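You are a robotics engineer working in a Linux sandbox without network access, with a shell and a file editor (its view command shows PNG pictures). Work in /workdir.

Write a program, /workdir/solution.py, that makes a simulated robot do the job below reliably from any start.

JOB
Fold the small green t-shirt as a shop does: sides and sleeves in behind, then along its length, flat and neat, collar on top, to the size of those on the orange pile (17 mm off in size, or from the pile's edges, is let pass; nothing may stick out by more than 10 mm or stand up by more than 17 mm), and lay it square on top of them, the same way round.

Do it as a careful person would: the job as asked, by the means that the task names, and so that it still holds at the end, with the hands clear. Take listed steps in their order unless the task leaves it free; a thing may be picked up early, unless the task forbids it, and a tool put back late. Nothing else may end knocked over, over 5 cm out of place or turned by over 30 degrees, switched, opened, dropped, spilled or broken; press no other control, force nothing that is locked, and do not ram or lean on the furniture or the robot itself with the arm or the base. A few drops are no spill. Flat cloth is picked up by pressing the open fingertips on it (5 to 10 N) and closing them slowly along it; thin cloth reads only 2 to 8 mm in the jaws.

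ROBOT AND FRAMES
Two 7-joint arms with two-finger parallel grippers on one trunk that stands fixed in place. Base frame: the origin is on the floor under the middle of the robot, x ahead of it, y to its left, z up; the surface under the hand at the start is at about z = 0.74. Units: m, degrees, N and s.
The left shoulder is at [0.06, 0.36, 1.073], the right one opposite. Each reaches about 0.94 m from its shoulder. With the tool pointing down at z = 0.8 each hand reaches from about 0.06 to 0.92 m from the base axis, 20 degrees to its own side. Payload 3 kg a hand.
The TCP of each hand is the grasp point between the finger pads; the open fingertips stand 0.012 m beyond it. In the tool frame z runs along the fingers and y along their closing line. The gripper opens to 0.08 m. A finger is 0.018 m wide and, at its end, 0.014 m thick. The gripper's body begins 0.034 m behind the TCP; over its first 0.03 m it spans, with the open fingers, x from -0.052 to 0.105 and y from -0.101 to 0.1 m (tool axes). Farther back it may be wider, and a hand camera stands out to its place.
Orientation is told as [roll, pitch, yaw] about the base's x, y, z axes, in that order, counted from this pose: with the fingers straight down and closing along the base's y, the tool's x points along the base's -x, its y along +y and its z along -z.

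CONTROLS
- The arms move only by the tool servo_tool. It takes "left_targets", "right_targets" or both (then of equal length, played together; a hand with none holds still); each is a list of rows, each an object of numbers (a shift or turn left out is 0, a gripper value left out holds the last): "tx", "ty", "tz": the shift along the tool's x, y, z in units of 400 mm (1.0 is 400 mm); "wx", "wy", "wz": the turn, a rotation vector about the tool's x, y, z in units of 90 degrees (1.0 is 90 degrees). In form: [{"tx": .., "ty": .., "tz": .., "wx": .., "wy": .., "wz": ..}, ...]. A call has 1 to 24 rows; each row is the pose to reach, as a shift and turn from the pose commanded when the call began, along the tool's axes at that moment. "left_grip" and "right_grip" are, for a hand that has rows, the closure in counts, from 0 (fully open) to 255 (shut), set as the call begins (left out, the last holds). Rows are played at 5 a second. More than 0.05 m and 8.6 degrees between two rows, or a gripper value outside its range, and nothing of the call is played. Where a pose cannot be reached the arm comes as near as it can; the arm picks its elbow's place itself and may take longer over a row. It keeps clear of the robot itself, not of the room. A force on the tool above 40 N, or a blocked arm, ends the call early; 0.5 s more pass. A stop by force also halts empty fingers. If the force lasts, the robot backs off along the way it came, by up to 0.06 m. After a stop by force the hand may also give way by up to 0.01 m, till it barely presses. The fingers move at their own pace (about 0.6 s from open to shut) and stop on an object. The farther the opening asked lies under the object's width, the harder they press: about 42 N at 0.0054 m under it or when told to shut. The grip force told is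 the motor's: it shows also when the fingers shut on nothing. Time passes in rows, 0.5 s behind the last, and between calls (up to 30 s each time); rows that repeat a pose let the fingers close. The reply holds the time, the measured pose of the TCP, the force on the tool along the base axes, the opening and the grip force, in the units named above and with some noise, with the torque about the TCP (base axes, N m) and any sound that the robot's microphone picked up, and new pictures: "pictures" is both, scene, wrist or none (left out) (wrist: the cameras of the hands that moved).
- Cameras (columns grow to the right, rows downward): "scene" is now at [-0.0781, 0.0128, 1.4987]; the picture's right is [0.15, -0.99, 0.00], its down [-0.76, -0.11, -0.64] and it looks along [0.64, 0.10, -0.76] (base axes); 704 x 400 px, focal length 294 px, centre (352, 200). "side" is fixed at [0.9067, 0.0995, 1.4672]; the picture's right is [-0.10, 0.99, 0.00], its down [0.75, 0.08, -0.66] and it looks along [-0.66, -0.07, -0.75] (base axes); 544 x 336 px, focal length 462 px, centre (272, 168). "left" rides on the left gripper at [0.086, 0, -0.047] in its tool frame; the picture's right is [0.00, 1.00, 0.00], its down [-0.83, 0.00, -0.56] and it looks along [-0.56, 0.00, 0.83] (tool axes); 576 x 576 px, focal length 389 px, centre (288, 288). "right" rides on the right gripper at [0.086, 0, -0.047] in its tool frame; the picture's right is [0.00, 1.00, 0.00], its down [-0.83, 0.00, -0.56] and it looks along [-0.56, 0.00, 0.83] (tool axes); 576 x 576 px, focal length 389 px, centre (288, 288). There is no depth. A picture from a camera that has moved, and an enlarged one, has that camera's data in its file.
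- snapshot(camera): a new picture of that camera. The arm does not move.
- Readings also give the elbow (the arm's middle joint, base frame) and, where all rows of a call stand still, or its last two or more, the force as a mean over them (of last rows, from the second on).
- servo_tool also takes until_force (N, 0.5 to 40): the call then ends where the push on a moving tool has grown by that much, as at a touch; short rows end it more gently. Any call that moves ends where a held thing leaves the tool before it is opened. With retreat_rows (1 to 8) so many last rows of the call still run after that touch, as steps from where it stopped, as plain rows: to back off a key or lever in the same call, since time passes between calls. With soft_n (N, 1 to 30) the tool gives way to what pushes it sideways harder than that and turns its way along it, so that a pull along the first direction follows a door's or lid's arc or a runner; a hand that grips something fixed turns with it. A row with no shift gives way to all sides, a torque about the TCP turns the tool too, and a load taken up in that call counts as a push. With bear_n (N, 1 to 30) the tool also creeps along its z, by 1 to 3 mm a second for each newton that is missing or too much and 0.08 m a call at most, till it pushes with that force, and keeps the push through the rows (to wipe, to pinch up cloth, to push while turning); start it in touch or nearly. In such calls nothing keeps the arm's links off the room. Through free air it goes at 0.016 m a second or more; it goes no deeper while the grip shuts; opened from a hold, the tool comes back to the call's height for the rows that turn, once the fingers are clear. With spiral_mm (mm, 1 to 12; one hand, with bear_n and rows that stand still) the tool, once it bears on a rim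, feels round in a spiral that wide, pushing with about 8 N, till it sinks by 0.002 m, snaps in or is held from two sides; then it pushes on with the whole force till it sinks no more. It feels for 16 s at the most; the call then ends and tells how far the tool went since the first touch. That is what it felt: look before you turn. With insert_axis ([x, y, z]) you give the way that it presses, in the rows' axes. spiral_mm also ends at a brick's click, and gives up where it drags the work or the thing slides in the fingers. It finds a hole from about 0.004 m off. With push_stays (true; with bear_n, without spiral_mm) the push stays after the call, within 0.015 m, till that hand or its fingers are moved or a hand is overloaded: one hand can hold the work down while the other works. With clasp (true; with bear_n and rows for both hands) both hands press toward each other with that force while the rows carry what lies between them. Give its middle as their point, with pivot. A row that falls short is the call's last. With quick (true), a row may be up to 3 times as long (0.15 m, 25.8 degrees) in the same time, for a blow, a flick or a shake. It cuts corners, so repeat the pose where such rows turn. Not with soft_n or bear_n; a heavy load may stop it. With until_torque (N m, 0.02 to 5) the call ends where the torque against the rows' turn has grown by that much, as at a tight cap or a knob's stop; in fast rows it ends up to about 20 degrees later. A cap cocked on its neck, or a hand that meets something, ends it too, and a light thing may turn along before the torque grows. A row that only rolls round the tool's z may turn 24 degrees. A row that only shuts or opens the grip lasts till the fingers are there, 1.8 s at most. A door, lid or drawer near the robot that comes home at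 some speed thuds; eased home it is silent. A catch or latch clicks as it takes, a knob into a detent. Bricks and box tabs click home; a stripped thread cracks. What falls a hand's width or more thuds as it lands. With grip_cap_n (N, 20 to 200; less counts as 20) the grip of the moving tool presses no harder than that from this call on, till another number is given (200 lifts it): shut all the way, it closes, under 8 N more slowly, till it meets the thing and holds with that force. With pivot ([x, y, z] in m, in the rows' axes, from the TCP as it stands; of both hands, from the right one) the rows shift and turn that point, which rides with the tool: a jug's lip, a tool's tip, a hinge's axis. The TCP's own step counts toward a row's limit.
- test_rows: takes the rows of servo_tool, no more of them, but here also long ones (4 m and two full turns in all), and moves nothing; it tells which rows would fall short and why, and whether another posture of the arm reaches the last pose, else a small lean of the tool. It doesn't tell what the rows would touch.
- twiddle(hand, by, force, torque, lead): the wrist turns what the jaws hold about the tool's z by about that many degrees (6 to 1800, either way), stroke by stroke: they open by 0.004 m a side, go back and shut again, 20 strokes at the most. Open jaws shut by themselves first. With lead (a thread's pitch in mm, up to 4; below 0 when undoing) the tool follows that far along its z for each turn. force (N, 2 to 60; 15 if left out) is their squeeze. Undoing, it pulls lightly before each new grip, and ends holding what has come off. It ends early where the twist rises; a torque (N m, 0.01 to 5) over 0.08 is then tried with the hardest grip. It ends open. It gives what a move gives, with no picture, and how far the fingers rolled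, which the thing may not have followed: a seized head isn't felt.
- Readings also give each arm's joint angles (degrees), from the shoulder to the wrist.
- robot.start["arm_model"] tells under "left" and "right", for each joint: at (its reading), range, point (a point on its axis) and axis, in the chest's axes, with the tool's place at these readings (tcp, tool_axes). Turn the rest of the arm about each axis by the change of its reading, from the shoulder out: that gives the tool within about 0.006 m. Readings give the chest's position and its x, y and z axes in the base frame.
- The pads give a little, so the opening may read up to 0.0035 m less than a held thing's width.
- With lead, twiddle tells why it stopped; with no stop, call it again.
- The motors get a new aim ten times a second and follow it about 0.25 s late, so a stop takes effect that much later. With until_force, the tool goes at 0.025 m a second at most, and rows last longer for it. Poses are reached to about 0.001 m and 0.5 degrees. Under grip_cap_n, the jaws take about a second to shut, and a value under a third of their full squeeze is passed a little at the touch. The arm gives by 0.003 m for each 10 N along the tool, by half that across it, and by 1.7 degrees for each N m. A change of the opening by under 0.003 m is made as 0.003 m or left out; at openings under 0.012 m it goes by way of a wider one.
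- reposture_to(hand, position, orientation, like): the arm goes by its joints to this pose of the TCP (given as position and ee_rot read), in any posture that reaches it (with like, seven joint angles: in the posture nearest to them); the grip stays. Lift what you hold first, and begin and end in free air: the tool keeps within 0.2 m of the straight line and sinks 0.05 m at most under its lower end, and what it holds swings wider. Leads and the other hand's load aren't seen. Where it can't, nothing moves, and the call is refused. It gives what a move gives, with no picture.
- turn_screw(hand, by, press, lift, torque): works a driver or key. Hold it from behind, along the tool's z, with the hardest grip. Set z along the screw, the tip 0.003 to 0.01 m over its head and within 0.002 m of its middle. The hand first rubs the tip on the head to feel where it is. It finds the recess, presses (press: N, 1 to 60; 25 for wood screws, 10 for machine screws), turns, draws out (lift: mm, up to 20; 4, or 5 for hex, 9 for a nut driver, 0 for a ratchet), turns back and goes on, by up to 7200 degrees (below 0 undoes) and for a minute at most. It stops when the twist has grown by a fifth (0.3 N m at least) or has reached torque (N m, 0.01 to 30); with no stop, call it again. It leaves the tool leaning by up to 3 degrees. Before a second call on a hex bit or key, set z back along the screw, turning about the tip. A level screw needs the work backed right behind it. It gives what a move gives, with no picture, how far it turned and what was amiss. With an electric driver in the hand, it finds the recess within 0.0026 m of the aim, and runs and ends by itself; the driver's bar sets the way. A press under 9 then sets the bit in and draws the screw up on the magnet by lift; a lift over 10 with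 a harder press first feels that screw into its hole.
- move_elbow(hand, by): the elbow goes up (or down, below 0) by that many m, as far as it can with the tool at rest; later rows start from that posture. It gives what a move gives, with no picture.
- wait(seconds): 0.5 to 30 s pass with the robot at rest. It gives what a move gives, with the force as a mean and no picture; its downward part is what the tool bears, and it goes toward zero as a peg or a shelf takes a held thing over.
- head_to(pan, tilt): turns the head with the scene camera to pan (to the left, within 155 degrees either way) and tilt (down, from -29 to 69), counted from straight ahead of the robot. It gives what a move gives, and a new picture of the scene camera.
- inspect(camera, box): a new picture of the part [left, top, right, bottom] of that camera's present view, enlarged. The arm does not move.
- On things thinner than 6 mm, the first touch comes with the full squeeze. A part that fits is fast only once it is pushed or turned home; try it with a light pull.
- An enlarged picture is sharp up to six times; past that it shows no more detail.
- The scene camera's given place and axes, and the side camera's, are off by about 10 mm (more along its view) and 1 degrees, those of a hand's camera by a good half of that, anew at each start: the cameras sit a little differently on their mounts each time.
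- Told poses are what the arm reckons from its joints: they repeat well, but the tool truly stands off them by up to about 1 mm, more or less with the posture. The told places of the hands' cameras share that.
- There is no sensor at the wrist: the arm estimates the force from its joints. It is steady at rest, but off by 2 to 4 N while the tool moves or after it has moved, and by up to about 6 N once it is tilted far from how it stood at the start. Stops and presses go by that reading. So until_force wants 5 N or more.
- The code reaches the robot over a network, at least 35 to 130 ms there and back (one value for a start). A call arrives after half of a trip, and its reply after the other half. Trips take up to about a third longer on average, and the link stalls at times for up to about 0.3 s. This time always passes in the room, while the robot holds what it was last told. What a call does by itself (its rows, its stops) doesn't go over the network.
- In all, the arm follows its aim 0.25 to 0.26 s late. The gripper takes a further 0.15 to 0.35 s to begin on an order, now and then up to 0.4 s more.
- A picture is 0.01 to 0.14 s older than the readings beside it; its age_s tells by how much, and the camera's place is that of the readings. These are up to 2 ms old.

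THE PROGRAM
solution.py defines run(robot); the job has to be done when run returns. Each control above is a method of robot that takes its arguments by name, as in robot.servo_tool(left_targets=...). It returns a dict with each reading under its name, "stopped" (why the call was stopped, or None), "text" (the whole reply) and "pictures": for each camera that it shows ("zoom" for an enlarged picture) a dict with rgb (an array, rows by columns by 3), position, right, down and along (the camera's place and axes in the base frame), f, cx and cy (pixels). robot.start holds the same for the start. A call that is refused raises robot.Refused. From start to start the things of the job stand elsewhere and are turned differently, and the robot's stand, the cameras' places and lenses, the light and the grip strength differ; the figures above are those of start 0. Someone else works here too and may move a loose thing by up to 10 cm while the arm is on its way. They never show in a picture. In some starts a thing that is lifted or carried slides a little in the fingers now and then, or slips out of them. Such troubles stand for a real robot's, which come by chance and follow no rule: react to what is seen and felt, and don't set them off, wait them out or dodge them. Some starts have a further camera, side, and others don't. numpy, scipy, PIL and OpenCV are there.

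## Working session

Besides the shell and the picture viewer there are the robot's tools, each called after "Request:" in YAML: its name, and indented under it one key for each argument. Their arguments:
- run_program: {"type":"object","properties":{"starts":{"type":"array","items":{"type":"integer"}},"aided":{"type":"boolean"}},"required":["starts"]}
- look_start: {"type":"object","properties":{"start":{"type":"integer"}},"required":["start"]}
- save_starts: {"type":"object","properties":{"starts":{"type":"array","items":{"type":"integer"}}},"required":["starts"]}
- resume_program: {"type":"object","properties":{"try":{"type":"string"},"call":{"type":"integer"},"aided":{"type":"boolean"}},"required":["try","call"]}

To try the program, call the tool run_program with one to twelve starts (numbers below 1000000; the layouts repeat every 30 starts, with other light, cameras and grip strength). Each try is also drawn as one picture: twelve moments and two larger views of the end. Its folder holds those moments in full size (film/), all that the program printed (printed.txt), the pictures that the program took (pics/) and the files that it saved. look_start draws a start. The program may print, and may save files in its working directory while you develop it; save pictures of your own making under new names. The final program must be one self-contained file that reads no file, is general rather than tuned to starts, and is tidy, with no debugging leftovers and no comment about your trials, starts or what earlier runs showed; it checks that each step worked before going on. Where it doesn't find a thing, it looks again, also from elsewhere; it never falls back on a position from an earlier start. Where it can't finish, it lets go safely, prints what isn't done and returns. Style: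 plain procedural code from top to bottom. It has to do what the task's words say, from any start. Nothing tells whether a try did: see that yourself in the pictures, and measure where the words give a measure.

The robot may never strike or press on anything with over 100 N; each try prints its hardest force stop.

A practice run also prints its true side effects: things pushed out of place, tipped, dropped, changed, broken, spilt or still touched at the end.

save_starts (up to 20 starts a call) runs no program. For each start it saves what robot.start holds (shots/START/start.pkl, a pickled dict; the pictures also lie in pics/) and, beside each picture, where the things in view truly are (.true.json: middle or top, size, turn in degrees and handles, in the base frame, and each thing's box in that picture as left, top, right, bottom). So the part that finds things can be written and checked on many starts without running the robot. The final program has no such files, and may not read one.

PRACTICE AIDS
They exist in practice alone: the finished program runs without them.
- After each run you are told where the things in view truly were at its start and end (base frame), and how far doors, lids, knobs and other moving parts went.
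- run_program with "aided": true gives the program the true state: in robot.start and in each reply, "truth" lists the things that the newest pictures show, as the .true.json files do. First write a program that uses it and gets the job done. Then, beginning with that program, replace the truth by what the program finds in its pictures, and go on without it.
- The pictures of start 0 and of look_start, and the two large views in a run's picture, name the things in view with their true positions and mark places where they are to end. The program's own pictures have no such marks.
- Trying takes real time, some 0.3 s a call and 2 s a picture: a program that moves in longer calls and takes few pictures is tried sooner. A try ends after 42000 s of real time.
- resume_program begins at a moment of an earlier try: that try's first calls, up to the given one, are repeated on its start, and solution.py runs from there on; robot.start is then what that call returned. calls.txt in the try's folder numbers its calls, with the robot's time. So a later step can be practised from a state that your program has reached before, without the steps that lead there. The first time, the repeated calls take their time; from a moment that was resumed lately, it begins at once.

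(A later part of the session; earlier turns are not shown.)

```bash
cd /workdir && cat src/p8_pile.py src/p9_main.py
```

```text
# ---------------------------------------------------------------- the pile

def in_pile_axes(pile, places):
    return (places - pile["middle"]) @ np.array([pile["way"], left_of(pile["way"])]).T


def outside_pile(places):
    return (np.abs(in_pile_axes(world["pile"], places)) - world["pile"]["size"] / 2).max(axis=1)


def pile_corners(pile):
    return pile["middle"] + np.array([[1, 1], [1, -1], [-1, -1], [-1, 1]]) * pile["size"] / 2 @ np.array([pile["way"], left_of(pile["way"])])


def pile_in(picture, covered):
    """The pile's middle, size (length, width) and the way its collar points: the collar's end has the sloping corners."""
    colours = colour_map(picture, TABLE + PILE_HEIGHT + (0.008 if covered else -0.006))
    patch = biggest_patch(colours["orange"] | covered * (colours["green"] | colours["yellow"]), colours["seen"])
    if not patch or not 0.02 < patch["area"] < 0.075:
        return None
    box = cv2.boxPoints(cv2.minAreaRect((patch["points"] * 1000).astype(np.float32))) / 1000
    middle, way = box.mean(axis=0), unit(max(box[1] - box[0], box[2] - box[1], key=np.linalg.norm))
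    bare = np.linalg.norm(box[:, None] - patch["points"], axis=2).min(axis=1)
    if (world["pile"]["way"] if world["pile"] else (bare - bare.mean()) @ box) @ way < 0:
        way = -way
    size = np.ptp(box @ np.array([way, left_of(way)]).T, axis=0) + 2 * PILE_RIM
    trace("pile", middle, heading(way), size, bare, patch["whole"])
    return {"middle": middle, "way": way, "size": world["pile"]["size"] if world["pile"] else size, "whole": patch["whole"]}


def find_pile(covered=False):
    guess = world["pile"]["middle"] if world["pile"] else (0.62, -0.33)
    world["pile"] = search("orange pile", lambda picture: pile_in(picture, covered), guess, 0.5)
    return world["pile"]


def pushed(pile, side, turn, length):
    """Where a push on one side (its inward way in degrees from the collar's) takes the pile, step by step."""
    steps, middle = [pile], pile["middle"]
    for part in np.arange(0.5, 6) / 6:
        middle = middle + length / 6 * toward(heading(pile["way"]) + side + part * turn)
        steps.append(dict(pile, middle=middle, way=toward(heading(pile["way"]) + (part + 1 / 12) * turn)))
    return steps


def pushing_pose(hand, pile, side, gap=0.0):
    """Both fingertips at one side of the pile, the hand leaning back from it and, at arm's length, a little towards its shoulder."""
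    inward = toward(heading(pile["way"]) + side)
    half = pile["size"][int(side % 180 != 0)] / 2
    pose = make_pose(pile["middle"] - (half + 0.011 + gap) * inward, TOUCH + 0.005, wrap(heading(inward) + 180, -25 * SIDE[hand]), 30 * inward)
    arm = wrist_of(hand, pose) - SHOULDER[hand]
    tilt = np.clip(300 * (np.linalg.norm(arm) - WRIST_FAR), 0, 9)
    return pose + [0, 0, 0.0004 * tilt, 0, *(tilt * np.sign(arm[:2] @ left_of(inward)) * left_of(inward))]


def can_push(hand, steps, side):
    path = [pushing_pose(hand, steps[0], side, 0.025)] + [pushing_pose(hand, step, side) for step in steps]
    return np.ptp([pose[3] for pose in path]) < 90 and all(reaches(hand, pose, 0.011) for pose in path)


def plan_push(pile, cost, undoable):
    """The hand, the side and the steps of the push that lowers the cost most; if undoable, one that can be pushed back."""
    most_bend = 180 if undoable else 220
    plans = [(side, pushed(pile, side, bend * length, length), 0.05 * length + 0.00002 * abs(bend) + 0.02 * (side % 180 == 0))
             for side in (90, -90, 0, 180) for bend in np.arange(-most_bend, most_bend + 1, 20) for length in np.arange(0.02, 0.36, 0.01)]
    for side, steps, _ in sorted(plans, key=lambda plan: cost(plan[1][-1]) + plan[2]):
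        if cost(steps[-1]) > cost(pile) - 0.005:
            continue
        from_edge = [(corners[:, 0] - table_edge(corners[:, 1])).min() for corners in map(pile_corners, steps)]
        hands = [hand for hand in HANDS[::-1] if min(from_edge) > min(0.005, from_edge[0] - 0.003) and can_push(hand, steps, side)]
        if hands and (not undoable or all(any(can_push(hand, [step], side + 180) for hand in HANDS) for step in steps[3:])):
            return hands[0], side, steps
    return None


def push(hand, side, steps, covered):
    """Sets the open fingers beside the pile, unless a last look shows that it has been moved, and pushes."""
    start, path = pushing_pose(hand, steps[0], side, 0.025), [pushing_pose(hand, step, side) for step in steps]
    travel({hand: leaned(hand, shifted(start, up=0.22))})
    again = pile_in(photograph(hand), covered)
    if again and again["whole"] and np.linalg.norm(again["middle"] - steps[0]["middle"]) > 0.025:
        return
    tilted = max(pose[2] for pose in path) > TOUCH + 0.006  # then a wide hand would meet only the top shirt with one finger
    move({hand: shifted(start, up=0.08)}, opening=0.045 if tilted else 0.08)
    if not move({hand: start}, step=0.01, until_force=10)["stopped"]:
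        world.update(touched=True, pile=None)
        try:
            move({hand: path}, step=0.012, turn=3)
        except Setback as setback:
            print(f"While sliding the pile: {setback}.")
        world["pile"] = min(steps, key=lambda step: np.linalg.norm((pushing_pose(hand, step, side) - pose_of(hand))[:2]))
    back = shifted(pose_of(hand), -0.03 * unit(pose_of(hand)[4:]))
    move({hand: [back, shifted(back, up=0.1)]}, step=0.02)


def slide_pile(cost, good_enough, covered, undoable):
    """Pushes the pile along the table till its cost is small enough."""
    for pushes in range(7):
        expected = world["pile"]
        pile = find_pile(covered)
        if not world["touched"] and np.linalg.norm(pile["middle"] - expected["middle"]) > 0.025:
            world["home"] = pile
        plan = cost(pile) > good_enough and pushes < 6 and plan_push(pile, cost, undoable)
        if not plan:
            return cost(pile)
        trace("push", *plan[:2], plan[2][-1]["middle"], heading(plan[2][-1]["way"]), cost(plan[2][-1]))
        push(*plan, covered)


def fetching_cost(pile, packet):
    """How far the pile lies out of the left hand's reach, or too close to the packet."""
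    corners = pile_corners(pile)
    far_left = np.linalg.norm(corners[0 if pile["way"][0] > 0 else 2] - SHOULDER["left"][:2])
    return max(0, far_left - 0.84) + 2 * max(0, corners[:, 1].max() + 0.07 - packet["points"][:, 1].min())


def distance_from_home(pile):
    home = world["home"]
    return np.hypot(np.linalg.norm(pile["middle"] - home["middle"]), 0.0016 * wrap(heading(pile["way"]) - heading(home["way"])))


def fetch_pile(packet):
    if slide_pile(lambda pile: fetching_cost(pile, packet), 0.025, False, True) > 0.05:
        raise Setback("the pile would not slide into both hands' reach")


def return_pile(covered):
    if slide_pile(distance_from_home, 0.022, covered, False) > 0.048:
        raise Setback("the pile would not slide back to its place")


def lay_on_pile(packet, pile):
    """Takes the face-down packet by the corners of its fold and lays it on the pile, which turns it front up."""
    middle = np.mean(packet["corners"], axis=0)
    spots = [(corner + 0.015 * unit(middle - corner) + 0.014 * packet["way"], -packet["way"]) for corner in packet["corners"]]
    grasp = pinch_pair(spots, 0.045, 0.004)
    world["touched"] = True
    top, length = TABLE + PILE_HEIGHT, pile["size"][0]
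    facing = wrap(heading(pile["way"]) * 2) / 2
    end = pile["middle"] - ((packet["size"][0] + LENGTH_GAIN) / 2 - RELEASE_INSET) * pile["way"]
    path = laying_path(end, -pile["way"], length - 0.023, 0.005, top, facing, last=0.03)
    carry_pair(grasp, [(grasp["middle"] + 0.03 * packet["way"], TABLE + 0.12, grasp["facing"]),
                       (grasp["middle"] + 0.1 * packet["way"], top + length + 0.03, grasp["facing"])], step=0.035)
    grasp["span"] += 0.004
    carry_pair(grasp, [(path[0][0], top + length + 0.03, facing)], step=0.035, hold=4)
    carry_pair(grasp, path[1:], step=0.025)
    let_go(HANDS, -0.04 * pile["way"], 0.03)


# ---------------------------------------------------------------- checking the laid shirt

def misfit(shirt, pile):
    """How far a folded shirt is off the pile's size or edges."""
    points = in_pile_axes(pile, shirt["points"])
    ends = np.array([-points.min(axis=0), points.max(axis=0)]) - pile["size"] / 2
    trace("ends", ends.T, ends.sum(axis=0))
    return max(np.abs(ends).max(), np.abs(ends.sum(axis=0)).max())


def sticking_out(shirt):
    """How far lower layers show at the sides: the front's edge draws a dark groove on them."""
    depths, picture = np.arange(0.001, 0.026, 0.0005), shirt["picture"]
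    normals = gaussian_filter1d(shirt["normals"], 4, axis=0, mode="wrap")
    pixels = to_pixels(picture, shirt["points"][:, None] - depths[:, None] * normals[:, None], shirt["z"])
    grey = map_coordinates(np.log(picture["rgb"].sum(axis=2) + 10.0), [pixels[..., 1], pixels[..., 0]], order=1)
    grey = gaussian_filter1d(gaussian_filter1d(grey, 1.5, axis=0, mode="wrap"), 1.5, axis=1)
    groove = grey_closing(grey, (1, 15), mode="nearest") - grey
    at_side = np.abs(normals @ left_of(shirt["way"])) > 0.85
    return median_filter(depths[groove.argmax(axis=1)] * (groove.max(axis=1) > 0.125) * at_side, 5, mode="wrap").max()


def height_map(pile):
    """Places on the laid shirt and their heights over the pile, from matching the weave in two pictures taken side by side."""
    pictures = [look_down("right", pile["middle"] + [0, aside], PILE_HEIGHT + 0.32) for aside in (0.05, -0.05)]
    along, across = np.meshgrid(np.arange(-0.08, 0.09, CELL), np.arange(-0.07, 0.07, CELL))
    places = pile["middle"] + along[..., None] * pile["way"] + across[..., None] * left_of(pile["way"])
    greys = [np.log(picture["rgb"].sum(axis=2, dtype=np.float32) + 20) for picture in pictures]
    weaves = [blur(grey, 0.8) - blur(grey, 5) for grey in greys]
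    heights, likeness = np.arange(0.005, 0.07, 0.0005), []
    for z in TABLE + PILE_HEIGHT + heights:
        one, two = (cv2.remap(weave, to_pixels(picture, places, z).astype(np.float32), None, cv2.INTER_LINEAR)
                    for weave, picture in zip(weaves, pictures))
        likeness.append(blur(one * two, 7) / np.sqrt(blur(one * one, 7) * blur(two * two, 7) + 1e-12))
    best = np.max(likeness, axis=0)
    neckline = (along > 0.062) & (np.abs(across) < 0.035)   # its edge runs from one viewpoint to the other and gives no depth
    sure = (best >= min(0.5, np.percentile(best, 70))) & ~neckline
    return places[sure], heights[np.argmax(likeness, axis=0)][sure]


def pat(places, way):
    poses = [pose for place in places if (pose := pinch_pose("right", place, way, 0, floor=TABLE + PILE_HEIGHT)[0]) is not None]
    if poses:
        travel({"right": shifted(poses[0], up=0.07)}, 0.03)
    for pose, following in zip(poses, poses[1:] + poses[-1:]):
        move({"right": shifted(pose, up=0.012)}, step=0.01, until_force=10)
        stay(["right"], hold=4, bear_n=14)
        move({"right": [shifted(pose, up=0.055), shifted(following, up=0.055)]})


def flatten(pile):
    """Pats the laid shirt where its sleeves lie inside, then wherever it is highest; gives how far it still stands up."""
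    places = [pile["middle"] + 0.045 * (pile["way"] + side * left_of(pile["way"])) for side in (-1, 0, 1)]
    for _ in range(3):
        pat(places, pile["way"])
        spots, heights = height_map(pile)
        highest = np.argsort(heights)[-len(heights) // 100]
        trace("top", heights[highest], np.median(heights), in_pile_axes(pile, spots[highest]))
        if heights[highest] < PILE_HEIGHT / 2 + AIMS[2]:
            break
        places = [spots[highest]]
    return heights[highest] - np.median(heights)


def shirt_on(pile):
    shirt = read_packet(pile["middle"], pile["way"], TABLE + PILE_HEIGHT)
    trace("beside", shirt["orange_beside"])
    if not shirt["front_up"] or shirt["orange_beside"] > 0.003 or np.linalg.norm(shirt["middle"] - pile["middle"]) > 0.05:
        raise Setback("the shirt does not cover the pile front up")
    return shirt


def finish_on(pile):
    """Flattens the shirt on the pile and gives the size of each of the FAULTS."""
    shirt_on(pile)
    standing_up = flatten(pile)
    shirt = shirt_on(pile)
    faults = [misfit(shirt, pile), sticking_out(shirt), standing_up]
    trace("laid", faults)
    return faults


# ---------------------------------------------------------------- the job

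def persist(step, *arguments):
    """Does a step, and does it again from a new look where the fingers missed the cloth."""
    for _ in range(2):
        try:
            return step(*arguments)
        except Missed as missed:
            print(f"Trying again: {missed}.")
            put_down_and_clear()
    return step(*arguments)


def clear_the_pile():
    """Takes the shirt away if it lies on the pile, and brings the pile to its place."""
    for _ in range(3):
        shirt = find_shirt(work_middle())
        if outside_pile(MAP_ORIGIN + np.argwhere(shirt["mask"]) * CELL).min() > 0:
            return return_pile(covered=False)
        take_to_middle(shirt)
    raise Setback("the shirt would not come off the pile")


def fold_and_lay():
    """One attempt, from however the shirt lies; gives the faults that it has on the pile."""
    spread_out()
    persist(fold_side, 1, False)
    persist(fold_side, -1, True)
    packet = read_packet(*persist(fold_length))
    insist(np.abs(packet["size"] + [LENGTH_GAIN, WIDTH_GAIN / 2] - world["pile"]["size"]).max() - 0.005, "is folded off the pile's size")
    packet = turn_packet(packet)
    fetch_pile(packet)
    persist(lambda: lay_on_pile(read_packet(packet["middle"], packet["way"]), world["pile"]))
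    faults = finish_on(world["pile"])
    for kind, amount in enumerate(faults):
        insist(amount, FAULTS[kind], kind)
    return faults


def run(robot):
    world.update(robot=robot, reading=robot.start, pile=None, touched=False, yaw=dict.fromkeys(HANDS, 0.0),
                 mount={hand: np.zeros(6) for hand in HANDS})
    try:
        find_table_edge()
        for hand in HANDS:
            calibrate(hand)
        world["home"] = find_pile()
    except Setback as setback:
        print(f"Not done: {setback}.")
        return put_down_and_clear()

    faults = None
    for attempt, allowed in enumerate([*np.linspace(AIMS, LIMITS, ATTEMPTS - 1), np.full(3, np.inf)]):
        world["allowed"] = allowed
        try:
            if attempt:
                persist(clear_the_pile)
            faults = fold_and_lay()
            break
        except Setback as setback:
            print(f"This attempt is given up: {setback}.")
            put_down_and_clear()

    try:
        if faults is None:
            print("Not done: the shirt is not folded and on the pile.")
            clear_the_pile()
        else:
            for fault, amount, limit in zip(FAULTS, faults, LIMITS):
                if amount > limit:
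                    print(f"Not done well: the shirt {fault} by {1000 * amount:.0f} mm.")
            return_pile(covered=True)
            shirt_on(world["pile"])
    except Setback as setback:
        print(f"Not done: {setback}.")
    put_down_and_clear()
```

```bash
cd /workdir && cat src/p1_head.py src/p2_move.py
```

```text
"""Fold the green t-shirt as a shop does and lay it on the orange pile.

The shirt is spread out face down, its sides and sleeves are folded in and its hem is folded up.
Both hands then take the packet by its fold and lay it, front up, on the pile. A pile that the left
hand cannot reach is slid nearer for that and slid back afterwards.

A pose is [x, y, z, yaw, lean x, lean y]; the lean tells where the fingers point, in degrees from
straight down. Places on the shirt are (u, v): u across it, v from the collar towards the hem.
"""
from contextlib import suppress
from itertools import product

import cv2
import numpy as np
from scipy.ndimage import gaussian_filter1d, grey_closing, map_coordinates, median_filter
from scipy.optimize import least_squares
from scipy.spatial import cKDTree
from scipy.spatial.transform import Rotation

HANDS = ("left", "right")
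SIDE = {"left": 1, "right": -1}
OTHER = {"left": "right", "right": "left"}
SHOULDER = {hand: np.array([0.06, 0.36 * SIDE[hand], 1.073]) for hand in HANDS}
PARK = {hand: np.array([0.40, 0.52 * SIDE[hand], 1.05, -60 * SIDE[hand], 0, 0]) for hand in HANDS}
PARK_JOINTS = [-25, -29, 0, 151, 0, 58, -85]
FINGERS_DOWN = np.diag([-1.0, 1.0, -1.0])
WRIST_NEAR, WRIST_FAR = 0.275, 0.685        # how far from its shoulder a wrist can be
CAMERA = np.array([0.086, 0.0, -0.047])     # a hand camera's place in the tool frame
CAMERA_LEAN = 34.0
BODY_CORNERS = np.array([[x, s * y, -0.034] for s in (1, -1)
                         for x, y in ((-0.052, 0.02), (-0.032, 0.1), (0.032, 0.1), (0.105, 0.02))])
HAND_BALLS = np.array([[0, y, -0.066, 0.035] for y in (-0.07, -0.035, 0, 0.035, 0.07)]
                      + [[0.086, 0, -0.05, 0.025], [-0.035, 0, -0.05, 0.02],
                         [0, 0, -0.13, 0.048], [0, 0, -0.2, 0.05], [0, 0, -0.27, 0.05]])

TABLE = 0.74
TOUCH = TABLE + 0.012                       # the TCP's height with the fingertips on the table
PILE_HEIGHT = 0.042
PILE_RIM = 0.0045                           # the pile's rounded rim, which does not show from above
MAP_ORIGIN, MAP_SHAPE, CELL = np.array([0.1, -0.75]), (1100, 1500), 0.001

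# One half of the flat shirt's outline, from the middle of the collar to the middle of the hem.
HALF_OUTLINE = np.array([[0, 0.013], [0.027, 0.009], [0.049, 0], [0.060, 0.012], [0.132, 0.043],
                         [0.245, 0.106], [0.196, 0.189], [0.158, 0.179], [0.153, 0.427], [0, 0.427]])
HALF_WIDTH, LENGTH = HALF_OUTLINE[-2]
SLEEVE_ROOM = 0.273                         # from the spread shirt's middle line to the pile

WIDTH_GAIN = 0.018                          # the packet grows this much wider when it is turned over
LENGTH_GAIN = 0.014                         # and this much longer
TAPER = 0.034                               # the hem end is folded this much narrower, to hide it under the front
SLEEVE_ALLOWANCE = (0.037, 0.051)           # cloth taken up by a fold and its pinch: at the first and second sleeve,
HEM_ALLOWANCE = 0.042                       # at a corner of the hem
LENGTH_ALLOWANCE = 0.011                    # and in the fold across the length
STRIP_SWAY = 0.006                          # the shoulders shift this far to the right as the hem is lifted
RELEASE_INSET = 0.037                       # how far inside the laid shirt's fold the fingers open

FAULTS = ("is off the pile's size or edges", "sticks out", "stands up")
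LIMITS = np.array([0.017, 0.010, 0.017])    # what the job lets pass
AIMS = np.array([0.014, 0.008, 0.015])      # what the first attempt is held to
ATTEMPTS = 5

world = {}


class Setback(Exception):
    """A step did not work; the hands let go and the job is taken up from what is seen."""


class FellShort(Setback):
    """A hand did not get to where it was sent."""


class Missed(Setback):
    """A pinch did not work, and the cloth still lies as it did."""


# ---------------------------------------------------------------- plane geometry

def unit(vector):
    return np.asarray(vector, float) / max(np.linalg.norm(vector), 1e-9)


def heading(vector):
    return np.degrees(np.arctan2(vector[1], vector[0]))


def toward(degrees):
    return np.array([np.cos(np.radians(degrees)), np.sin(np.radians(degrees))])


def left_of(vector):
    return np.array([-vector[1], vector[0]])


def wrap(degrees, middle=0.0):
    return (degrees - middle + 180) % 360 - 180 + middle


def as_complex(points):
    return points[..., 0] + 1j * points[..., 1]


def as_points(numbers):
    return np.stack([np.real(numbers), np.imag(numbers)], axis=-1)


# ---------------------------------------------------------------- moving the hands

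def make_pose(place, z, yaw, lean=(0, 0)):
    return np.array([place[0], place[1], z, yaw, lean[0], lean[1]], float)


def lean_rotation(lean):
    return Rotation.from_rotvec([lean[1], -lean[0], 0], degrees=True).as_matrix()


def tool_axes(pose):
    cos, sin = toward(pose[3])
    return lean_rotation(pose[4:]) @ np.array([[cos, -sin, 0], [sin, cos, 0], [0, 0, 1]]) @ FINGERS_DOWN


def pose_of(hand):
    reading = world["reading"]
    turn = Rotation.from_euler("xyz", reading[hand + "_ee_rot"], degrees=True).as_matrix()
    fingers = -turn[:, 2]
    lean = unit(fingers[:2]) * np.degrees(np.arccos(np.clip(-fingers[2], -1, 1)))
    yaw = heading((lean_rotation(lean).T @ turn)[:, 0])
    return np.array([*reading[hand + "_position"], wrap(yaw, world["yaw"][hand]), *lean])


def shifted(pose, shift=(0, 0), up=0.0):
    return pose + [shift[0], shift[1], up, 0, 0, 0]


def wrist_of(hand, pose):
    fingers = tool_axes(pose)[:, 2]
    flange = pose[:3] - 0.207 * fingers
    home = SHOULDER[hand] - flange
    return flange + 0.088 * unit(home - (home @ fingers) * fingers)


def reaches(hand, pose, stretch=0.0):
    """Whether the wrist can be where the pose needs it; the more the hand leans, the straighter the arm may be."""
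    limit = WRIST_FAR + 0.0003 * np.linalg.norm(pose[4:]) + stretch
    return WRIST_NEAR < np.linalg.norm(wrist_of(hand, pose) - SHOULDER[hand]) < limit


def leaned(hand, pose):
    """The pose with the least added lean that brings it into reach."""
    outward = pose[:2] - SHOULDER[hand][:2]
    way = unit(outward) if np.linalg.norm(outward) > 0.5 else np.array([-1.0, 0.0])
    for degrees in range(0, 76, 2):
        tried = pose + [0, 0, 0, 0, *(way * degrees)]
        if reaches(hand, tried):
            break
    return tried


def headroom(pose):
    """How far the gripper's body and camera stay above the table and the pile."""
    corners = pose[:3] + BODY_CORNERS @ tool_axes(pose).T
    floor = TABLE
    if world["pile"]:
        floor = floor + PILE_HEIGHT * (outside_pile(corners[:, :2]) < 0)
    return (corners[:, 2] - floor).min()


def arm_balls(hand, pose):
    """Balls (x, y, z, radius) that stand for the hand and the forearm."""
    wrist = wrist_of(hand, pose)
    line = wrist - SHOULDER[hand]
    span = np.linalg.norm(line)
    along = (0.327 ** 2 - 0.393 ** 2 + span ** 2) / (2 * span)
    upward = unit([0, 0, 1] - line * line[2] / span ** 2)
    elbow = SHOULDER[hand] + line * along / span + upward * np.sqrt(max(0.327 ** 2 - along ** 2, 0))
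    forearm = np.c_[np.linspace(wrist, elbow, 6), np.full(6, 0.05)]
    return np.vstack([np.c_[pose[:3] + HAND_BALLS[:, :3] @ tool_axes(pose).T, HAND_BALLS[:, 3]], forearm])


def gap_between(poses, balls=None):
    left, right = (arm_balls(hand, poses[hand] if hand in poses else pose_of(hand))[:balls] for hand in HANDS)
    apart = np.linalg.norm(left[:, None, :3] - right[None, :, :3], axis=2)
    return (apart - left[:, None, 3] - right[None, :, 3]).min()


def steps_along(paths, step, turn):
    """Cuts the hands' paths into steps that are played together."""
    paths = {hand: np.vstack([pose_of(hand), path]) for hand, path in paths.items()}
    steps = []
    for leg in range(len(next(iter(paths.values()))) - 1):
        changes = [path[leg + 1] - path[leg] for path in paths.values()]
        count = int(max(max(np.linalg.norm(c[:3]) / step, np.linalg.norm(c[3:]) / turn) for c in changes)) + 1
        for part in np.arange(1, count + 1) / count:
            steps.append({hand: path[leg] + part * (path[leg + 1] - path[leg]) for hand, path in paths.items()})
    return steps


def rows_for(start, poses):
    axes = tool_axes(start)
    return [dict(zip(("tx", "ty", "tz", "wx", "wy", "wz"), np.r_[
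        axes.T @ (pose[:3] - start[:3]) / 0.4, Rotation.from_matrix(axes.T @ tool_axes(pose)).as_rotvec(degrees=True) / 90].tolist()))
        for pose in poses]


def move(paths, step=0.04, turn=8.0, hold=0, opening=None, **options):
    """Plays a pose or a list of poses for each hand named, and checks that the hands got there."""
    steps = steps_along(paths, step, turn)
    steps += steps[-1:] * hold
    feeling = "until_force" in options or "bear_n" in options
    least_gap = min(0.0, gap_between({}, len(HAND_BALLS)) - 0.005)
    least_room = min(0.002, *(headroom(pose_of(hand)) - 0.002 for hand in paths))
    for poses in steps:
        if gap_between(poses, len(HAND_BALLS)) < least_gap:
            raise Setback("the hands would meet")
        if not feeling and min(headroom(pose) for pose in poses.values()) < least_room:
            raise Setback("a hand would strike the table or the pile")
    if opening is not None:
        options.update({hand + "_grip": int(round(255 * (1 - opening / 0.08))) for hand in paths})
    start = {hand: pose_of(hand) for hand in paths}
    for first in range(0, len(steps), 24):
        batch = steps[first:first + 24]
        for hand in paths:
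            options[hand + "_targets"] = rows_for(start[hand], [poses[hand] for poses in batch])
        try:
            reply = world["reading"] = world["robot"].servo_tool(**options)
        except world["robot"].Refused as refusal:
            raise Setback(f"a move was refused: {refusal}")
        for hand in paths:
            world["yaw"][hand] = min(batch, key=lambda poses: np.linalg.norm(
                np.r_[poses[hand][:3] - pose_of(hand)[:3], 0.1 * (tool_axes(poses[hand]) - tool_axes(pose_of(hand))).ravel()]))[hand][3]
        if reply["stopped"] and "until_force" in options:
            break
        if reply["stopped"]:
            raise Setback(f"a move was stopped: {reply['stopped']}")
        start = batch[-1]
        if not feeling and any(np.linalg.norm(pose_of(h)[:3] - start[h][:3]) > 0.02 for h in paths):
            raise FellShort("a hand fell short of its place")
    return reply


def stay(hands, **options):
    return move({hand: pose_of(hand) for hand in hands}, **options)


def free_paths(goals):
    """Paths through free air that keep the arms apart."""
    least_gap = min(0.03, gap_between({}) - 0.005, gap_between(goals) - 0.005)
    for spread in (0.0, 0.08, 0.16, 0.24):
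        paths = {}
        for hand, goal in goals.items():
            ends = [shifted(pose, (0, spread * SIDE[hand]), max(0.0, 0.88 - pose[2])) for pose in (pose_of(hand), goal)]
            paths[hand] = [leaned(hand, pose) for pose in np.linspace(*ends, 3)] + [goal]
        if all(gap_between(poses) > least_gap for poses in steps_along(paths, 0.05, 10)):
            break
    return paths


def travel(goals, opening=0.08):
    """Takes empty hands to their goals, if need be by way of their parking places; a hand with no goal is parked."""
    if max(elbow_swing(hand) for hand in goals) > 45:
        park()
    goals = {hand: goals.get(hand, PARK[hand]) for hand in HANDS}
    try:
        move(free_paths(goals), step=0.08, turn=18, opening=opening, quick=True)
    except Setback:
        park()
        move(free_paths(goals), opening=opening)


def park(hands=HANDS):
    """Parks the hands, nearer one first, and sets the elbows upright."""
    for hand in sorted(hands, key=lambda hand: pose_of(hand)[0]):
        with suppress(FellShort):
            move({hand: free_paths({hand: PARK[hand]})[hand]}, step=0.08, turn=18, opening=0.08, quick=True)
        try:
            world["reading"] = world["robot"].reposture_to(
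                hand=hand, position=PARK[hand][:3].tolist(), orientation=[0, 0, PARK[hand][3]], like=PARK_JOINTS)
            world["yaw"][hand] = PARK[hand][3]
        except world["robot"].Refused as refusal:
            print(f"The {hand} elbow stays as it is: {refusal}")


def elbow_swing(hand):
    first, _, third = world["reading"][hand + "_joint angles"][:3]
    return max(abs(third), abs(first - third) / 2)


def all_in_reach(paths):
    rows = {hand + "_targets": rows_for(pose_of(hand), path) for hand, path in paths.items()}
    return "every row is in reach" in world["robot"].test_rows(**rows)["text"]
```

```bash
cd /workdir && cat src/p3_see.py src/p4_fit.py src/p5_grip.py
```

```text
# ---------------------------------------------------------------- seeing

def camera_frame(picture, mount):
    """The camera's place and axes, corrected for how it sits on its mount."""
    axes = np.array([picture["right"], picture["down"], picture["along"]]).T
    return picture["position"] + axes @ mount[:3], axes @ Rotation.from_rotvec(mount[3:]).as_matrix()


def to_pixels(picture, places, z):
    origin, axes = camera_frame(picture, picture["mount"])
    seen = (places - origin[:2]) @ axes[:2] + (z - origin[2]) * axes[2]
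    return seen[..., :2] / np.maximum(seen[..., 2:], 1e-3) * picture["f"] + [picture["cx"] - 0.5, picture["cy"] - 0.5]


def to_places(picture, pixels, z, mount):
    origin, axes = camera_frame(picture, mount)
    rays = np.c_[(pixels - [picture["cx"] - 0.5, picture["cy"] - 0.5]) / picture["f"], np.ones(len(pixels))] @ axes.T
    return origin[:2] + rays[:, :2] * (z - origin[2]) / rays[:, 2:]


def in_clear_view(pixels):
    """Which pixels lie in a hand camera's picture and not behind its open fingers."""
    across, down = np.abs(pixels[..., 0] - 288), pixels[..., 1]
    return (across < 284) & (down > 3) & (down < 572) & ((down < 375) | (across < 135))


def photograph(hand):
    return dict(world["robot"].snapshot(camera=hand)["pictures"][hand], mount=world["mount"][hand])


def viewpoint(hand, place, height):
    """The pose that holds a hand's camera over a place, looking straight down."""
    pose = make_pose(place, TABLE + height, -180 * SIDE[hand], (CAMERA_LEAN, 0))
    pose[:3] -= tool_axes(pose) @ CAMERA + [0.07 * height, 0, 0]
    while not reaches(hand, pose) and np.linalg.norm(pose[:2] - SHOULDER[hand][:2]) > 0.5:
        pose[:2] -= 0.01 * unit(pose[:2] - SHOULDER[hand][:2])
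    return leaned(hand, pose)


def look_down(hand, place, height=0.52):
    travel({hand: viewpoint(hand, place, height)})
    if elbow_swing(OTHER[hand]) > 20:
        park([OTHER[hand]])
    return photograph(hand)


def blur(image, width):
    return cv2.GaussianBlur(image, (0, 0), width)


def colour_map(picture, z):
    """Masks of the table as seen from above, for things at height z: seen, green, yellow and orange."""
    places = MAP_ORIGIN + np.moveaxis(np.indices(MAP_SHAPE), 0, -1) * CELL
    pixels = to_pixels(picture, places, z).astype(np.float32)
    image = cv2.remap(blur(picture["rgb"], 0.7), pixels, None, cv2.INTER_LINEAR).astype(np.float32)
    depth = places[..., 0] - table_edge(places[..., 1])
    seen = in_clear_view(pixels) & (depth > -0.03) & (depth < 0.68)
    table = image[seen & (depth > 0.02) & (np.abs(places[..., 1]) < 0.5)][::17]
    brightness = table.min(axis=1)
    white = np.median(table[brightness >= np.percentile(brightness, 70)], axis=0)
    red, green, blue = np.moveaxis(image / white + 0.03, -1, 0)
    return {"seen": seen,
            "green": seen & (green > 1.07 * red) & (green > 1.2 * blue),
            "yellow": seen & (green > 2.0 * blue) & (green > 0.74 * red) & (red > 0.93 * green) & (red > 0.45),
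            "orange": seen & (red > 1.35 * green) & (red > 2.0 * blue) & (red > 0.55) & (depth > 0.01) & (places[..., 1] < 0.3)}


def even_points(outline, spacing=0.003):
    """A closed outline as evenly spaced points that run anticlockwise, with their outward normals."""
    if cv2.contourArea(outline.astype(np.float32), oriented=True) < 0:
        outline = outline[::-1]
    ring = as_complex(np.vstack([outline, outline[:1]]))
    run = np.r_[0, np.cumsum(np.abs(np.diff(ring)))]
    points = np.interp(np.arange(0, run[-1], spacing), run, ring)
    chords = np.roll(points, -2) - np.roll(points, 2)
    return as_points(points), as_points(-1j * chords / np.maximum(np.abs(chords), 1e-9))


def biggest_patch(mask, seen):
    """The outline, area and middle of a mask's biggest patch, or None."""
    mask = cv2.morphologyEx(mask.astype(np.uint8), cv2.MORPH_OPEN, np.ones((3, 3), np.uint8))
    mask = cv2.morphologyEx(mask, cv2.MORPH_CLOSE, np.ones((5, 5), np.uint8))
    contour = max(cv2.findContours(mask, cv2.RETR_EXTERNAL, cv2.CHAIN_APPROX_NONE)[0], key=cv2.contourArea, default=None)
    if contour is None or cv2.contourArea(contour) * CELL ** 2 < 0.004:
        return None
    filled = cv2.drawContours(np.zeros_like(mask), [contour], 0, 1, -1)
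    outline = MAP_ORIGIN + gaussian_filter1d(contour[:, 0, ::-1].astype(float), 2, axis=0, mode="wrap") * CELL
    points, normals = even_points(outline)
    return {"points": points, "normals": normals, "mask": filled > 0, "area": filled.sum() * CELL ** 2,
            "middle": MAP_ORIGIN + np.argwhere(filled).mean(axis=0) * CELL,
            "whole": not (cv2.dilate(filled, np.ones((7, 7), np.uint8)) > seen).any()}


def shirt_in(picture, z):
    colours = colour_map(picture, z)
    shirt = biggest_patch(colours["green"] | colours["yellow"], colours["seen"])
    if shirt:
        shirt["picture"], shirt["z"] = picture, z
        around = cv2.dilate(shirt["mask"].astype(np.uint8), np.ones((81, 81), np.uint8)) > 0
        shirt["orange_beside"] = (colours["orange"] & around).sum() * CELL ** 2
        shirt["front_up"] = (colours["yellow"] & shirt["mask"]).sum() * CELL ** 2 > 0.0002
    return shirt


def table_edge(y):
    return world["edge"][0] + world["edge"][1] * y


def edge_profiles(picture, offsets):
    """The steepness of the brightness on lines across the table's near edge, and the pixels on those lines."""
    ys = np.arange(-0.42, 0.42, 0.01)[:, None]
    pixels = to_pixels(picture, np.stack(np.broadcast_arrays(table_edge(ys) + offsets, ys), axis=-1), TABLE)
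    grey = map_coordinates(picture["rgb"].min(axis=2).astype(float), [pixels[..., 1], pixels[..., 0]], order=1, mode="nearest")
    return gaussian_filter1d(grey, 4, axis=1, order=1) * in_clear_view(pixels), pixels


def edge_ends(picture):
    """Two pixels far apart on the table's near edge, or None if it does not show well."""
    steepness, pixels = edge_profiles(picture, np.arange(-0.04, 0.04, 0.0005))
    clear = steepness.max(axis=1) > max(1.5, 0.45 * steepness.max())
    found = pixels[np.arange(len(pixels)), steepness.argmax(axis=1)][clear]
    if len(found) < 12:
        return None
    line = cv2.fitLine(found.astype(np.float32), cv2.DIST_L1, 0, 0.01, 0.01).ravel()
    found = found[np.abs((found - line[2:]) @ left_of(line[:2])) < 1.2]
    if len(found) < 12:
        return None
    line = cv2.fitLine(found.astype(np.float32), cv2.DIST_L2, 0, 0.01, 0.01).ravel()
    return line[2:] + np.outer((found[[0, -1]] - line[2:]) @ line[:2], line[:2])


def view_edge(hand, x, z, yaw, lean):
    y = 0.36 - np.sqrt(max(0.46 ** 2 - (x - 0.06) ** 2, 0.15 ** 2))
    yaw *= SIDE[hand]
    travel({hand: leaned(hand, make_pose((x, y * SIDE[hand]), z, yaw, -lean * toward(yaw)))})
    return photograph(hand)


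def find_table_edge():
    offsets = np.arange(0.17, 0.7, 0.001)
    for hand, x in ((hand, x) for hand in HANDS for x in (0.55, 0.45, 0.65)):
        world["edge"] = (0.0, 0.0)
        picture = view_edge(hand, x, 1.15, 0, 30)
        world["edge"] = (offsets[np.clip(edge_profiles(picture, offsets)[0], -4, 4).sum(axis=0).argmax()], 0.0)
        if edge_ends(picture) is not None:
            return
    raise Setback("the table's edge is not to be seen")


def calibrate(hand):
    """Works out from several views of the table's near edge where that runs and how a hand's camera sits on its mount."""
    pictures = [view_edge(hand, world["edge"][0] + ahead, z, yaw, lean) for ahead, z, yaw, lean in (
        (0.2, 1.15, 0, 30), (0.08, 0.95, 0, 34), (0.10, 1.1, -50, 20), (0.22, 1.1, -90, 20), (0.05, 1.1, -130, 20),
        (0.08, 0.93, -180, 10), (0.28, 1.1, -180, 15))]
    views = [(picture, ends) for picture in pictures if (ends := edge_ends(picture)) is not None]
    if not views:
        raise Setback("the table's edge is not to be seen")

    def misfits(guess):
        places = np.vstack([to_places(picture, ends, TABLE, guess[:6]) for picture, ends in views])
        return np.r_[(places[:, 0] - guess[6] - guess[7] * places[:, 1]) / 0.0006, guess[:3] / 0.006, guess[3:6] / 0.012]

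    best = least_squares(misfits, np.r_[np.zeros(6), world["edge"]], loss="soft_l1", f_scale=2.0, x_scale=0.01).x
    world["mount"][hand], world["edge"] = best[:6], best[6:]
    trace("survey", hand, len(views), best, np.abs(misfits(best)[:-6]).max())


def search(what, recognise, guess, height):
    """Looks for a thing from above, where it is expected and then elsewhere, until it is seen whole and from close to plumb."""
    for place in [guess] + [(x, y) for x in (0.55, 0.8) for y in (-0.3, 0.3)]:
        for _ in range(3):
            found = recognise(look_down("left" if place[1] > 0 else "right", place, height))
            if not found:
                break
            if found["whole"] and np.linalg.norm(found["middle"] - place) < 0.1:
                return found
            place = found["middle"]
        if found:
            return found
    raise Setback(f"the {what} is not to be seen")


def find_shirt(guess, z=TABLE + 0.005, height=0.52):
    return search("green shirt", lambda picture: shirt_in(picture, z), guess, height)


# ---------------------------------------------------------------- reading the shirt's outline

def shirt_model():
    return even_points(np.vstack([HALF_OUTLINE, HALF_OUTLINE[-2:0:-1] * [-1, 1]]))


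def matches(shirt, model, normals, turn, shift, within):
    """For model points placed by a turn and a shift: the nearest outline points and which of them fit."""
    distance, nearest = cKDTree(shirt["points"]).query(as_points(turn * model + shift))
    aligned = np.real(as_complex(shirt["normals"])[nearest] * np.conj(turn * normals)) > 0.8
    return nearest, aligned * np.exp(-0.5 * (distance / within) ** 4)


def fit_outline(shirt, weight):
    """Lays the flat shirt's outline on the seen one so that the weighted parts fit best.

    Gives the collar's place, the u and v axes, how well each model point fits and the weighted mean of that.
    """
    model, normals = (as_complex(part) for part in shirt_model())
    seen = as_complex(shirt["points"])
    used = np.flatnonzero(weight)
    at_model, at_seen = (grid.ravel() for grid in np.meshgrid(used[::4], np.arange(0, len(seen), 2)))
    around = np.array([[-20], [-10], [0], [10], [20]])
    ours, theirs = model[(at_model + around) % len(model)], seen[(at_seen + around) % len(seen)]
    turn = ((theirs - theirs.mean(0)) * np.conj(ours - ours.mean(0))).sum(0)
    turn /= np.maximum(np.abs(turn), 1e-12)
    shift = theirs.mean(0) - turn * ours.mean(0)
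    alike = np.argsort(np.abs(turn * ours + shift - theirs).max(0))[:4000]
    turn, shift, few = turn[alike, None], shift[alike, None], used[::4]
    scores = matches(shirt, model[few], normals[few], turn, shift, 0.012)[1] @ weight[few]
    fits = []
    for best in np.argsort(-scores)[:25]:
        t, s = turn[best, 0], shift[best, 0]
        for within in (0.015, 0.012, 0.01, 0.01, 0.008, 0.008):
            nearest, fit = matches(shirt, model, normals, t, s, within)
            share = fit * weight / max(fit @ weight, 1e-9)
            t = np.exp(1j * np.angle(share @ ((seen[nearest] - share @ seen[nearest]) * np.conj(model - share @ model))))
            s = share @ seen[nearest] - t * (share @ model)
        fit = matches(shirt, model, normals, t, s, 0.009)[1]
        fits.append({"collar": as_points(s), "u": as_points(t), "v": as_points(1j * t), "fit": fit,
                     "score": fit @ weight / weight.sum()})
    return max(fits, key=lambda found: found["score"])


def read_outline(shirt):
    """Fits the whole shirt, its hem end and its collar end to the seen outline."""
    u, v = np.abs(shirt_model()[0]).T
    body = 1.0 * ((u < 0.135) | (v > 0.2))
    hem = (v > LENGTH - 0.08) * np.where(u > 0.11, 1.0, 0.5)
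    top = (v < 0.2) * np.where(u < 0.075, 2.5, np.where(u < 0.135, 1.0, 0.3))
    return fit_outline(shirt, body), fit_outline(shirt, hem), fit_outline(shirt, top)


def on_shirt(frame, u, v):
    return frame["collar"] + u * frame["u"] + v * frame["v"]


def edge_from(patch, place, way, lane=0.008, reach=0.05):
    """How far it is from a place to the outline, going one way along a narrow lane."""
    ahead, aside = (patch["points"] - place) @ way, (patch["points"] - place) @ left_of(way)
    met = (np.abs(aside) < lane) & (np.abs(ahead) < reach) & (patch["normals"] @ way > 0)
    if not met.any():
        raise Setback("an edge of the shirt is not where it was expected")
    return np.median(ahead[met])


# ---------------------------------------------------------------- taking hold of cloth and putting it down

def pinch_pose(hand, place, way, yaw_wanted, scoop=0.0, lean_wanted=0, floor=TABLE):
    """The pose that pinches at a place, closing as nearly along a way as the arm's reach allows, and what that costs."""
    best, least = None, np.inf
    for twist in sorted(range(-90, 91, 15), key=abs):
        for yaw in heading(way) + twist + np.array([-450, -270, -90, 90, 270]):
            for lean in sorted(range(-40, 41, 4), key=abs):
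                cost = abs(twist) + abs(lean - lean_wanted) + 0.1 * abs(yaw - yaw_wanted)
                if cost < least and -195 < yaw * SIDE[hand] < 45:
                    pose = make_pose(place, floor + 0.016, yaw, lean * toward(yaw) - scoop * toward(heading(way) + twist))
                    if reaches(hand, pose) and reaches(hand, shifted(pose, up=0.06)) and headroom(pose) > 0.005:
                        best, least = pose, cost
    return best, least


def pinch(poses, opening, least_width, floor=TABLE):
    """Presses the open fingertips on the cloth and shuts them; each hand has to get least_width of it."""
    if any(pose is None for pose in poses.values()):
        raise Setback("the cloth lies out of reach")
    onto_table = max(0, *(table_edge(pose[1]) + 0.008 + opening / 2 * abs(toward(pose[3])[1]) - pose[0] for pose in poses.values()))
    at_height = lambda z: {hand: shifted(pose, (onto_table, 0), z - pose[2]) for hand, pose in poses.items()}
    try:
        if any(holds(hand) for hand in HANDS if hand not in poses):
            move(at_height(floor + 0.14), step=0.08, turn=18, opening=opening, quick=True)
            move(at_height(floor + 0.07))
        else:
            travel(at_height(floor + 0.07), opening)
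        move(at_height(TABLE + 0.02), step=0.01, until_force=10)
        stay(poses, hold=2, bear_n=7)
        stay(poses, opening=0, bear_n=7)
        if not all(holds(hand) for hand in poses):
            stay(poses, hold=3, bear_n=7)
    except Setback as setback:
        raise Missed(setback)
    widths = [world["reading"][hand + "_grip_width"] for hand in poses]
    trace("pinch", widths)
    if min(widths) < least_width:
        stay(poses, opening=opening)
        move({hand: shifted(pose_of(hand), up=0.07) for hand in poses})
        raise Missed("the fingers caught too little cloth")


def holds(hand):
    return 0.001 < world["reading"][hand + "_grip_width"] < 0.015


def carry(paths, step=0.045, **options):
    move({hand: [leaned(hand, pose) for pose in path] for hand, path in paths.items()}, step=step, **options)
    if not all(holds(hand) for hand in paths):
        raise Setback("the cloth slipped out of the fingers")


def shed(hands):
    """Tips the open hands to both sides over the work place, so that cloth hooked on a finger pad slides off."""
    park([hand for hand in HANDS if hand not in hands])
    over = {hand: make_pose(work_line() + [0.1, 0.08 * len(hands) * SIDE[hand]], TABLE + 0.2, 0) for hand in hands}
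    move({hand: [leaned(hand, shifted(pose_of(hand), up=0.1)), leaned(hand, over[hand])] for hand in hands})
    for lean in (-70, 0, 70, 0):
        with suppress(FellShort):
            move({hand: [leaned(hand, over[hand] + [0, 0, up, 0, 0, lean]) for up in (0, 0.07, 0)] for hand in hands},
                 step=0.08, turn=18, opening=0.08, quick=True)


def let_go(hands, wipe, opening=0.02):
    """Opens the fingers a little, wipes them off the cloth, which leaves the pinched spot flat, and feels that they are empty."""
    stay(hands, opening=opening)
    for part in (1.0, 0.5, 0.0):
        wiped = {hand: leaned(hand, shifted(pose_of(hand), part * np.array(wipe))) if part else pose_of(hand) for hand in hands}
        if all(headroom(pose) > 0.004 for pose in wiped.values()):
            break
    try:
        move({hand: [pose, leaned(hand, shifted(pose, up=0.085))] for hand, pose in wiped.items()}, step=0.03)
    except FellShort:
        return park()
    stay(hands, opening=0)
    if hooked := [hand for hand in hands if holds(hand)]:
        shed(hooked)
        raise Setback("the cloth caught on a finger")


def splay(span):
    """How far hands that work this close together lean their wrists apart."""
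    return np.clip(200 * (0.2 - span), 0, 16)


def pinch_pair(spots, opening, least_width, scoop=0.0):
    """Pinches two spots, each a place and a closing way, with the hands side by side."""
    spots = sorted(spots, key=lambda spot: -spot[0][1])
    line = spots[0][0] - spots[1][0]
    pinch({hand: pinch_pose(hand, *spot, heading(line) - 90 - 90 * SIDE[hand], scoop, splay(np.linalg.norm(line)))[0]
           for hand, spot in zip(HANDS, spots)}, opening, least_width)
    return pair_grasp()


def pair_grasp():
    """How the two hands hold the cloth: their middle, span, the way they face and their yaws counted from that."""
    left, right = pose_of("left"), pose_of("right")
    facing = heading(left - right) - 90
    return {"middle": (left + right)[:2] / 2, "span": np.linalg.norm((left - right)[:2]), "facing": facing,
            "left": left[3] - facing, "right": right[3] - facing}


def carry_pair(grasp, waypoints, **options):
    """Carries with both hands through waypoints, each the hands' middle, their height and the way they face."""
    paths = {hand: [] for hand in HANDS}
    for middle, z, facing in waypoints:
        for hand in HANDS:
            outward = SIDE[hand] * toward(facing + 90)
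            paths[hand].append(make_pose(middle + grasp["span"] / 2 * outward, z, facing + grasp[hand], -splay(grasp["span"]) * outward))
    carry(paths, **options)


def pull_taut(grasp, waypoint, most):
    """Moves the hands apart till the cloth between them pulls, and gives the grasp as it then is."""
    carry_pair(dict(grasp, span=grasp["span"] + most), [waypoint], step=0.005, until_force=5)
    taut = pair_grasp()
    trace("span", grasp["span"], taut["span"])
    return dict(grasp, middle=taut["middle"], facing=taut["facing"], span=grasp["span"] + 0.9 * (taut["span"] - grasp["span"]) - 0.003)


def laying_path(end, way, length, drag, floor, facing, last=0.019):
    """Waypoints that bring hanging cloth down along a way so that it lies straight, with the hands at end."""
    return [(end - back * way, floor + up, facing) for back, up in (
        (length + drag, length + 0.04), (length + drag - 0.01, length - 0.02), (0.095, last + 0.04), (0.035, last + 0.006), (0, last))]


def put_down_and_clear():
    """Lowers whatever is still held onto the table, lets it go and parks the hands."""
    holding = [hand for hand in HANDS if holds(hand)]
    try:
        if holding and max(pose_of(hand)[2] for hand in holding) > TABLE + 0.06:
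            park([hand for hand in HANDS if hand not in holding])
            shift = work_middle() - np.mean([pose_of(hand)[:2] for hand in holding], axis=0)
            move({hand: [leaned(hand, make_pose(pose_of(hand)[:2] + shift, z, pose_of(hand)[3]))
                         for z in (max(pose_of(hand)[2], TABLE + 0.15), TABLE + 0.07)] for hand in holding})
        if holding:
            let_go(holding, (0, 0), 0.04)
    except Setback as setback:
        print(f"While putting the shirt down: {setback}.")
    for clearing in (lambda: stay(HANDS, opening=0.04), park):
        try:
            clearing()
        except Setback as setback:
            print(f"While clearing the hands: {setback}.")
```

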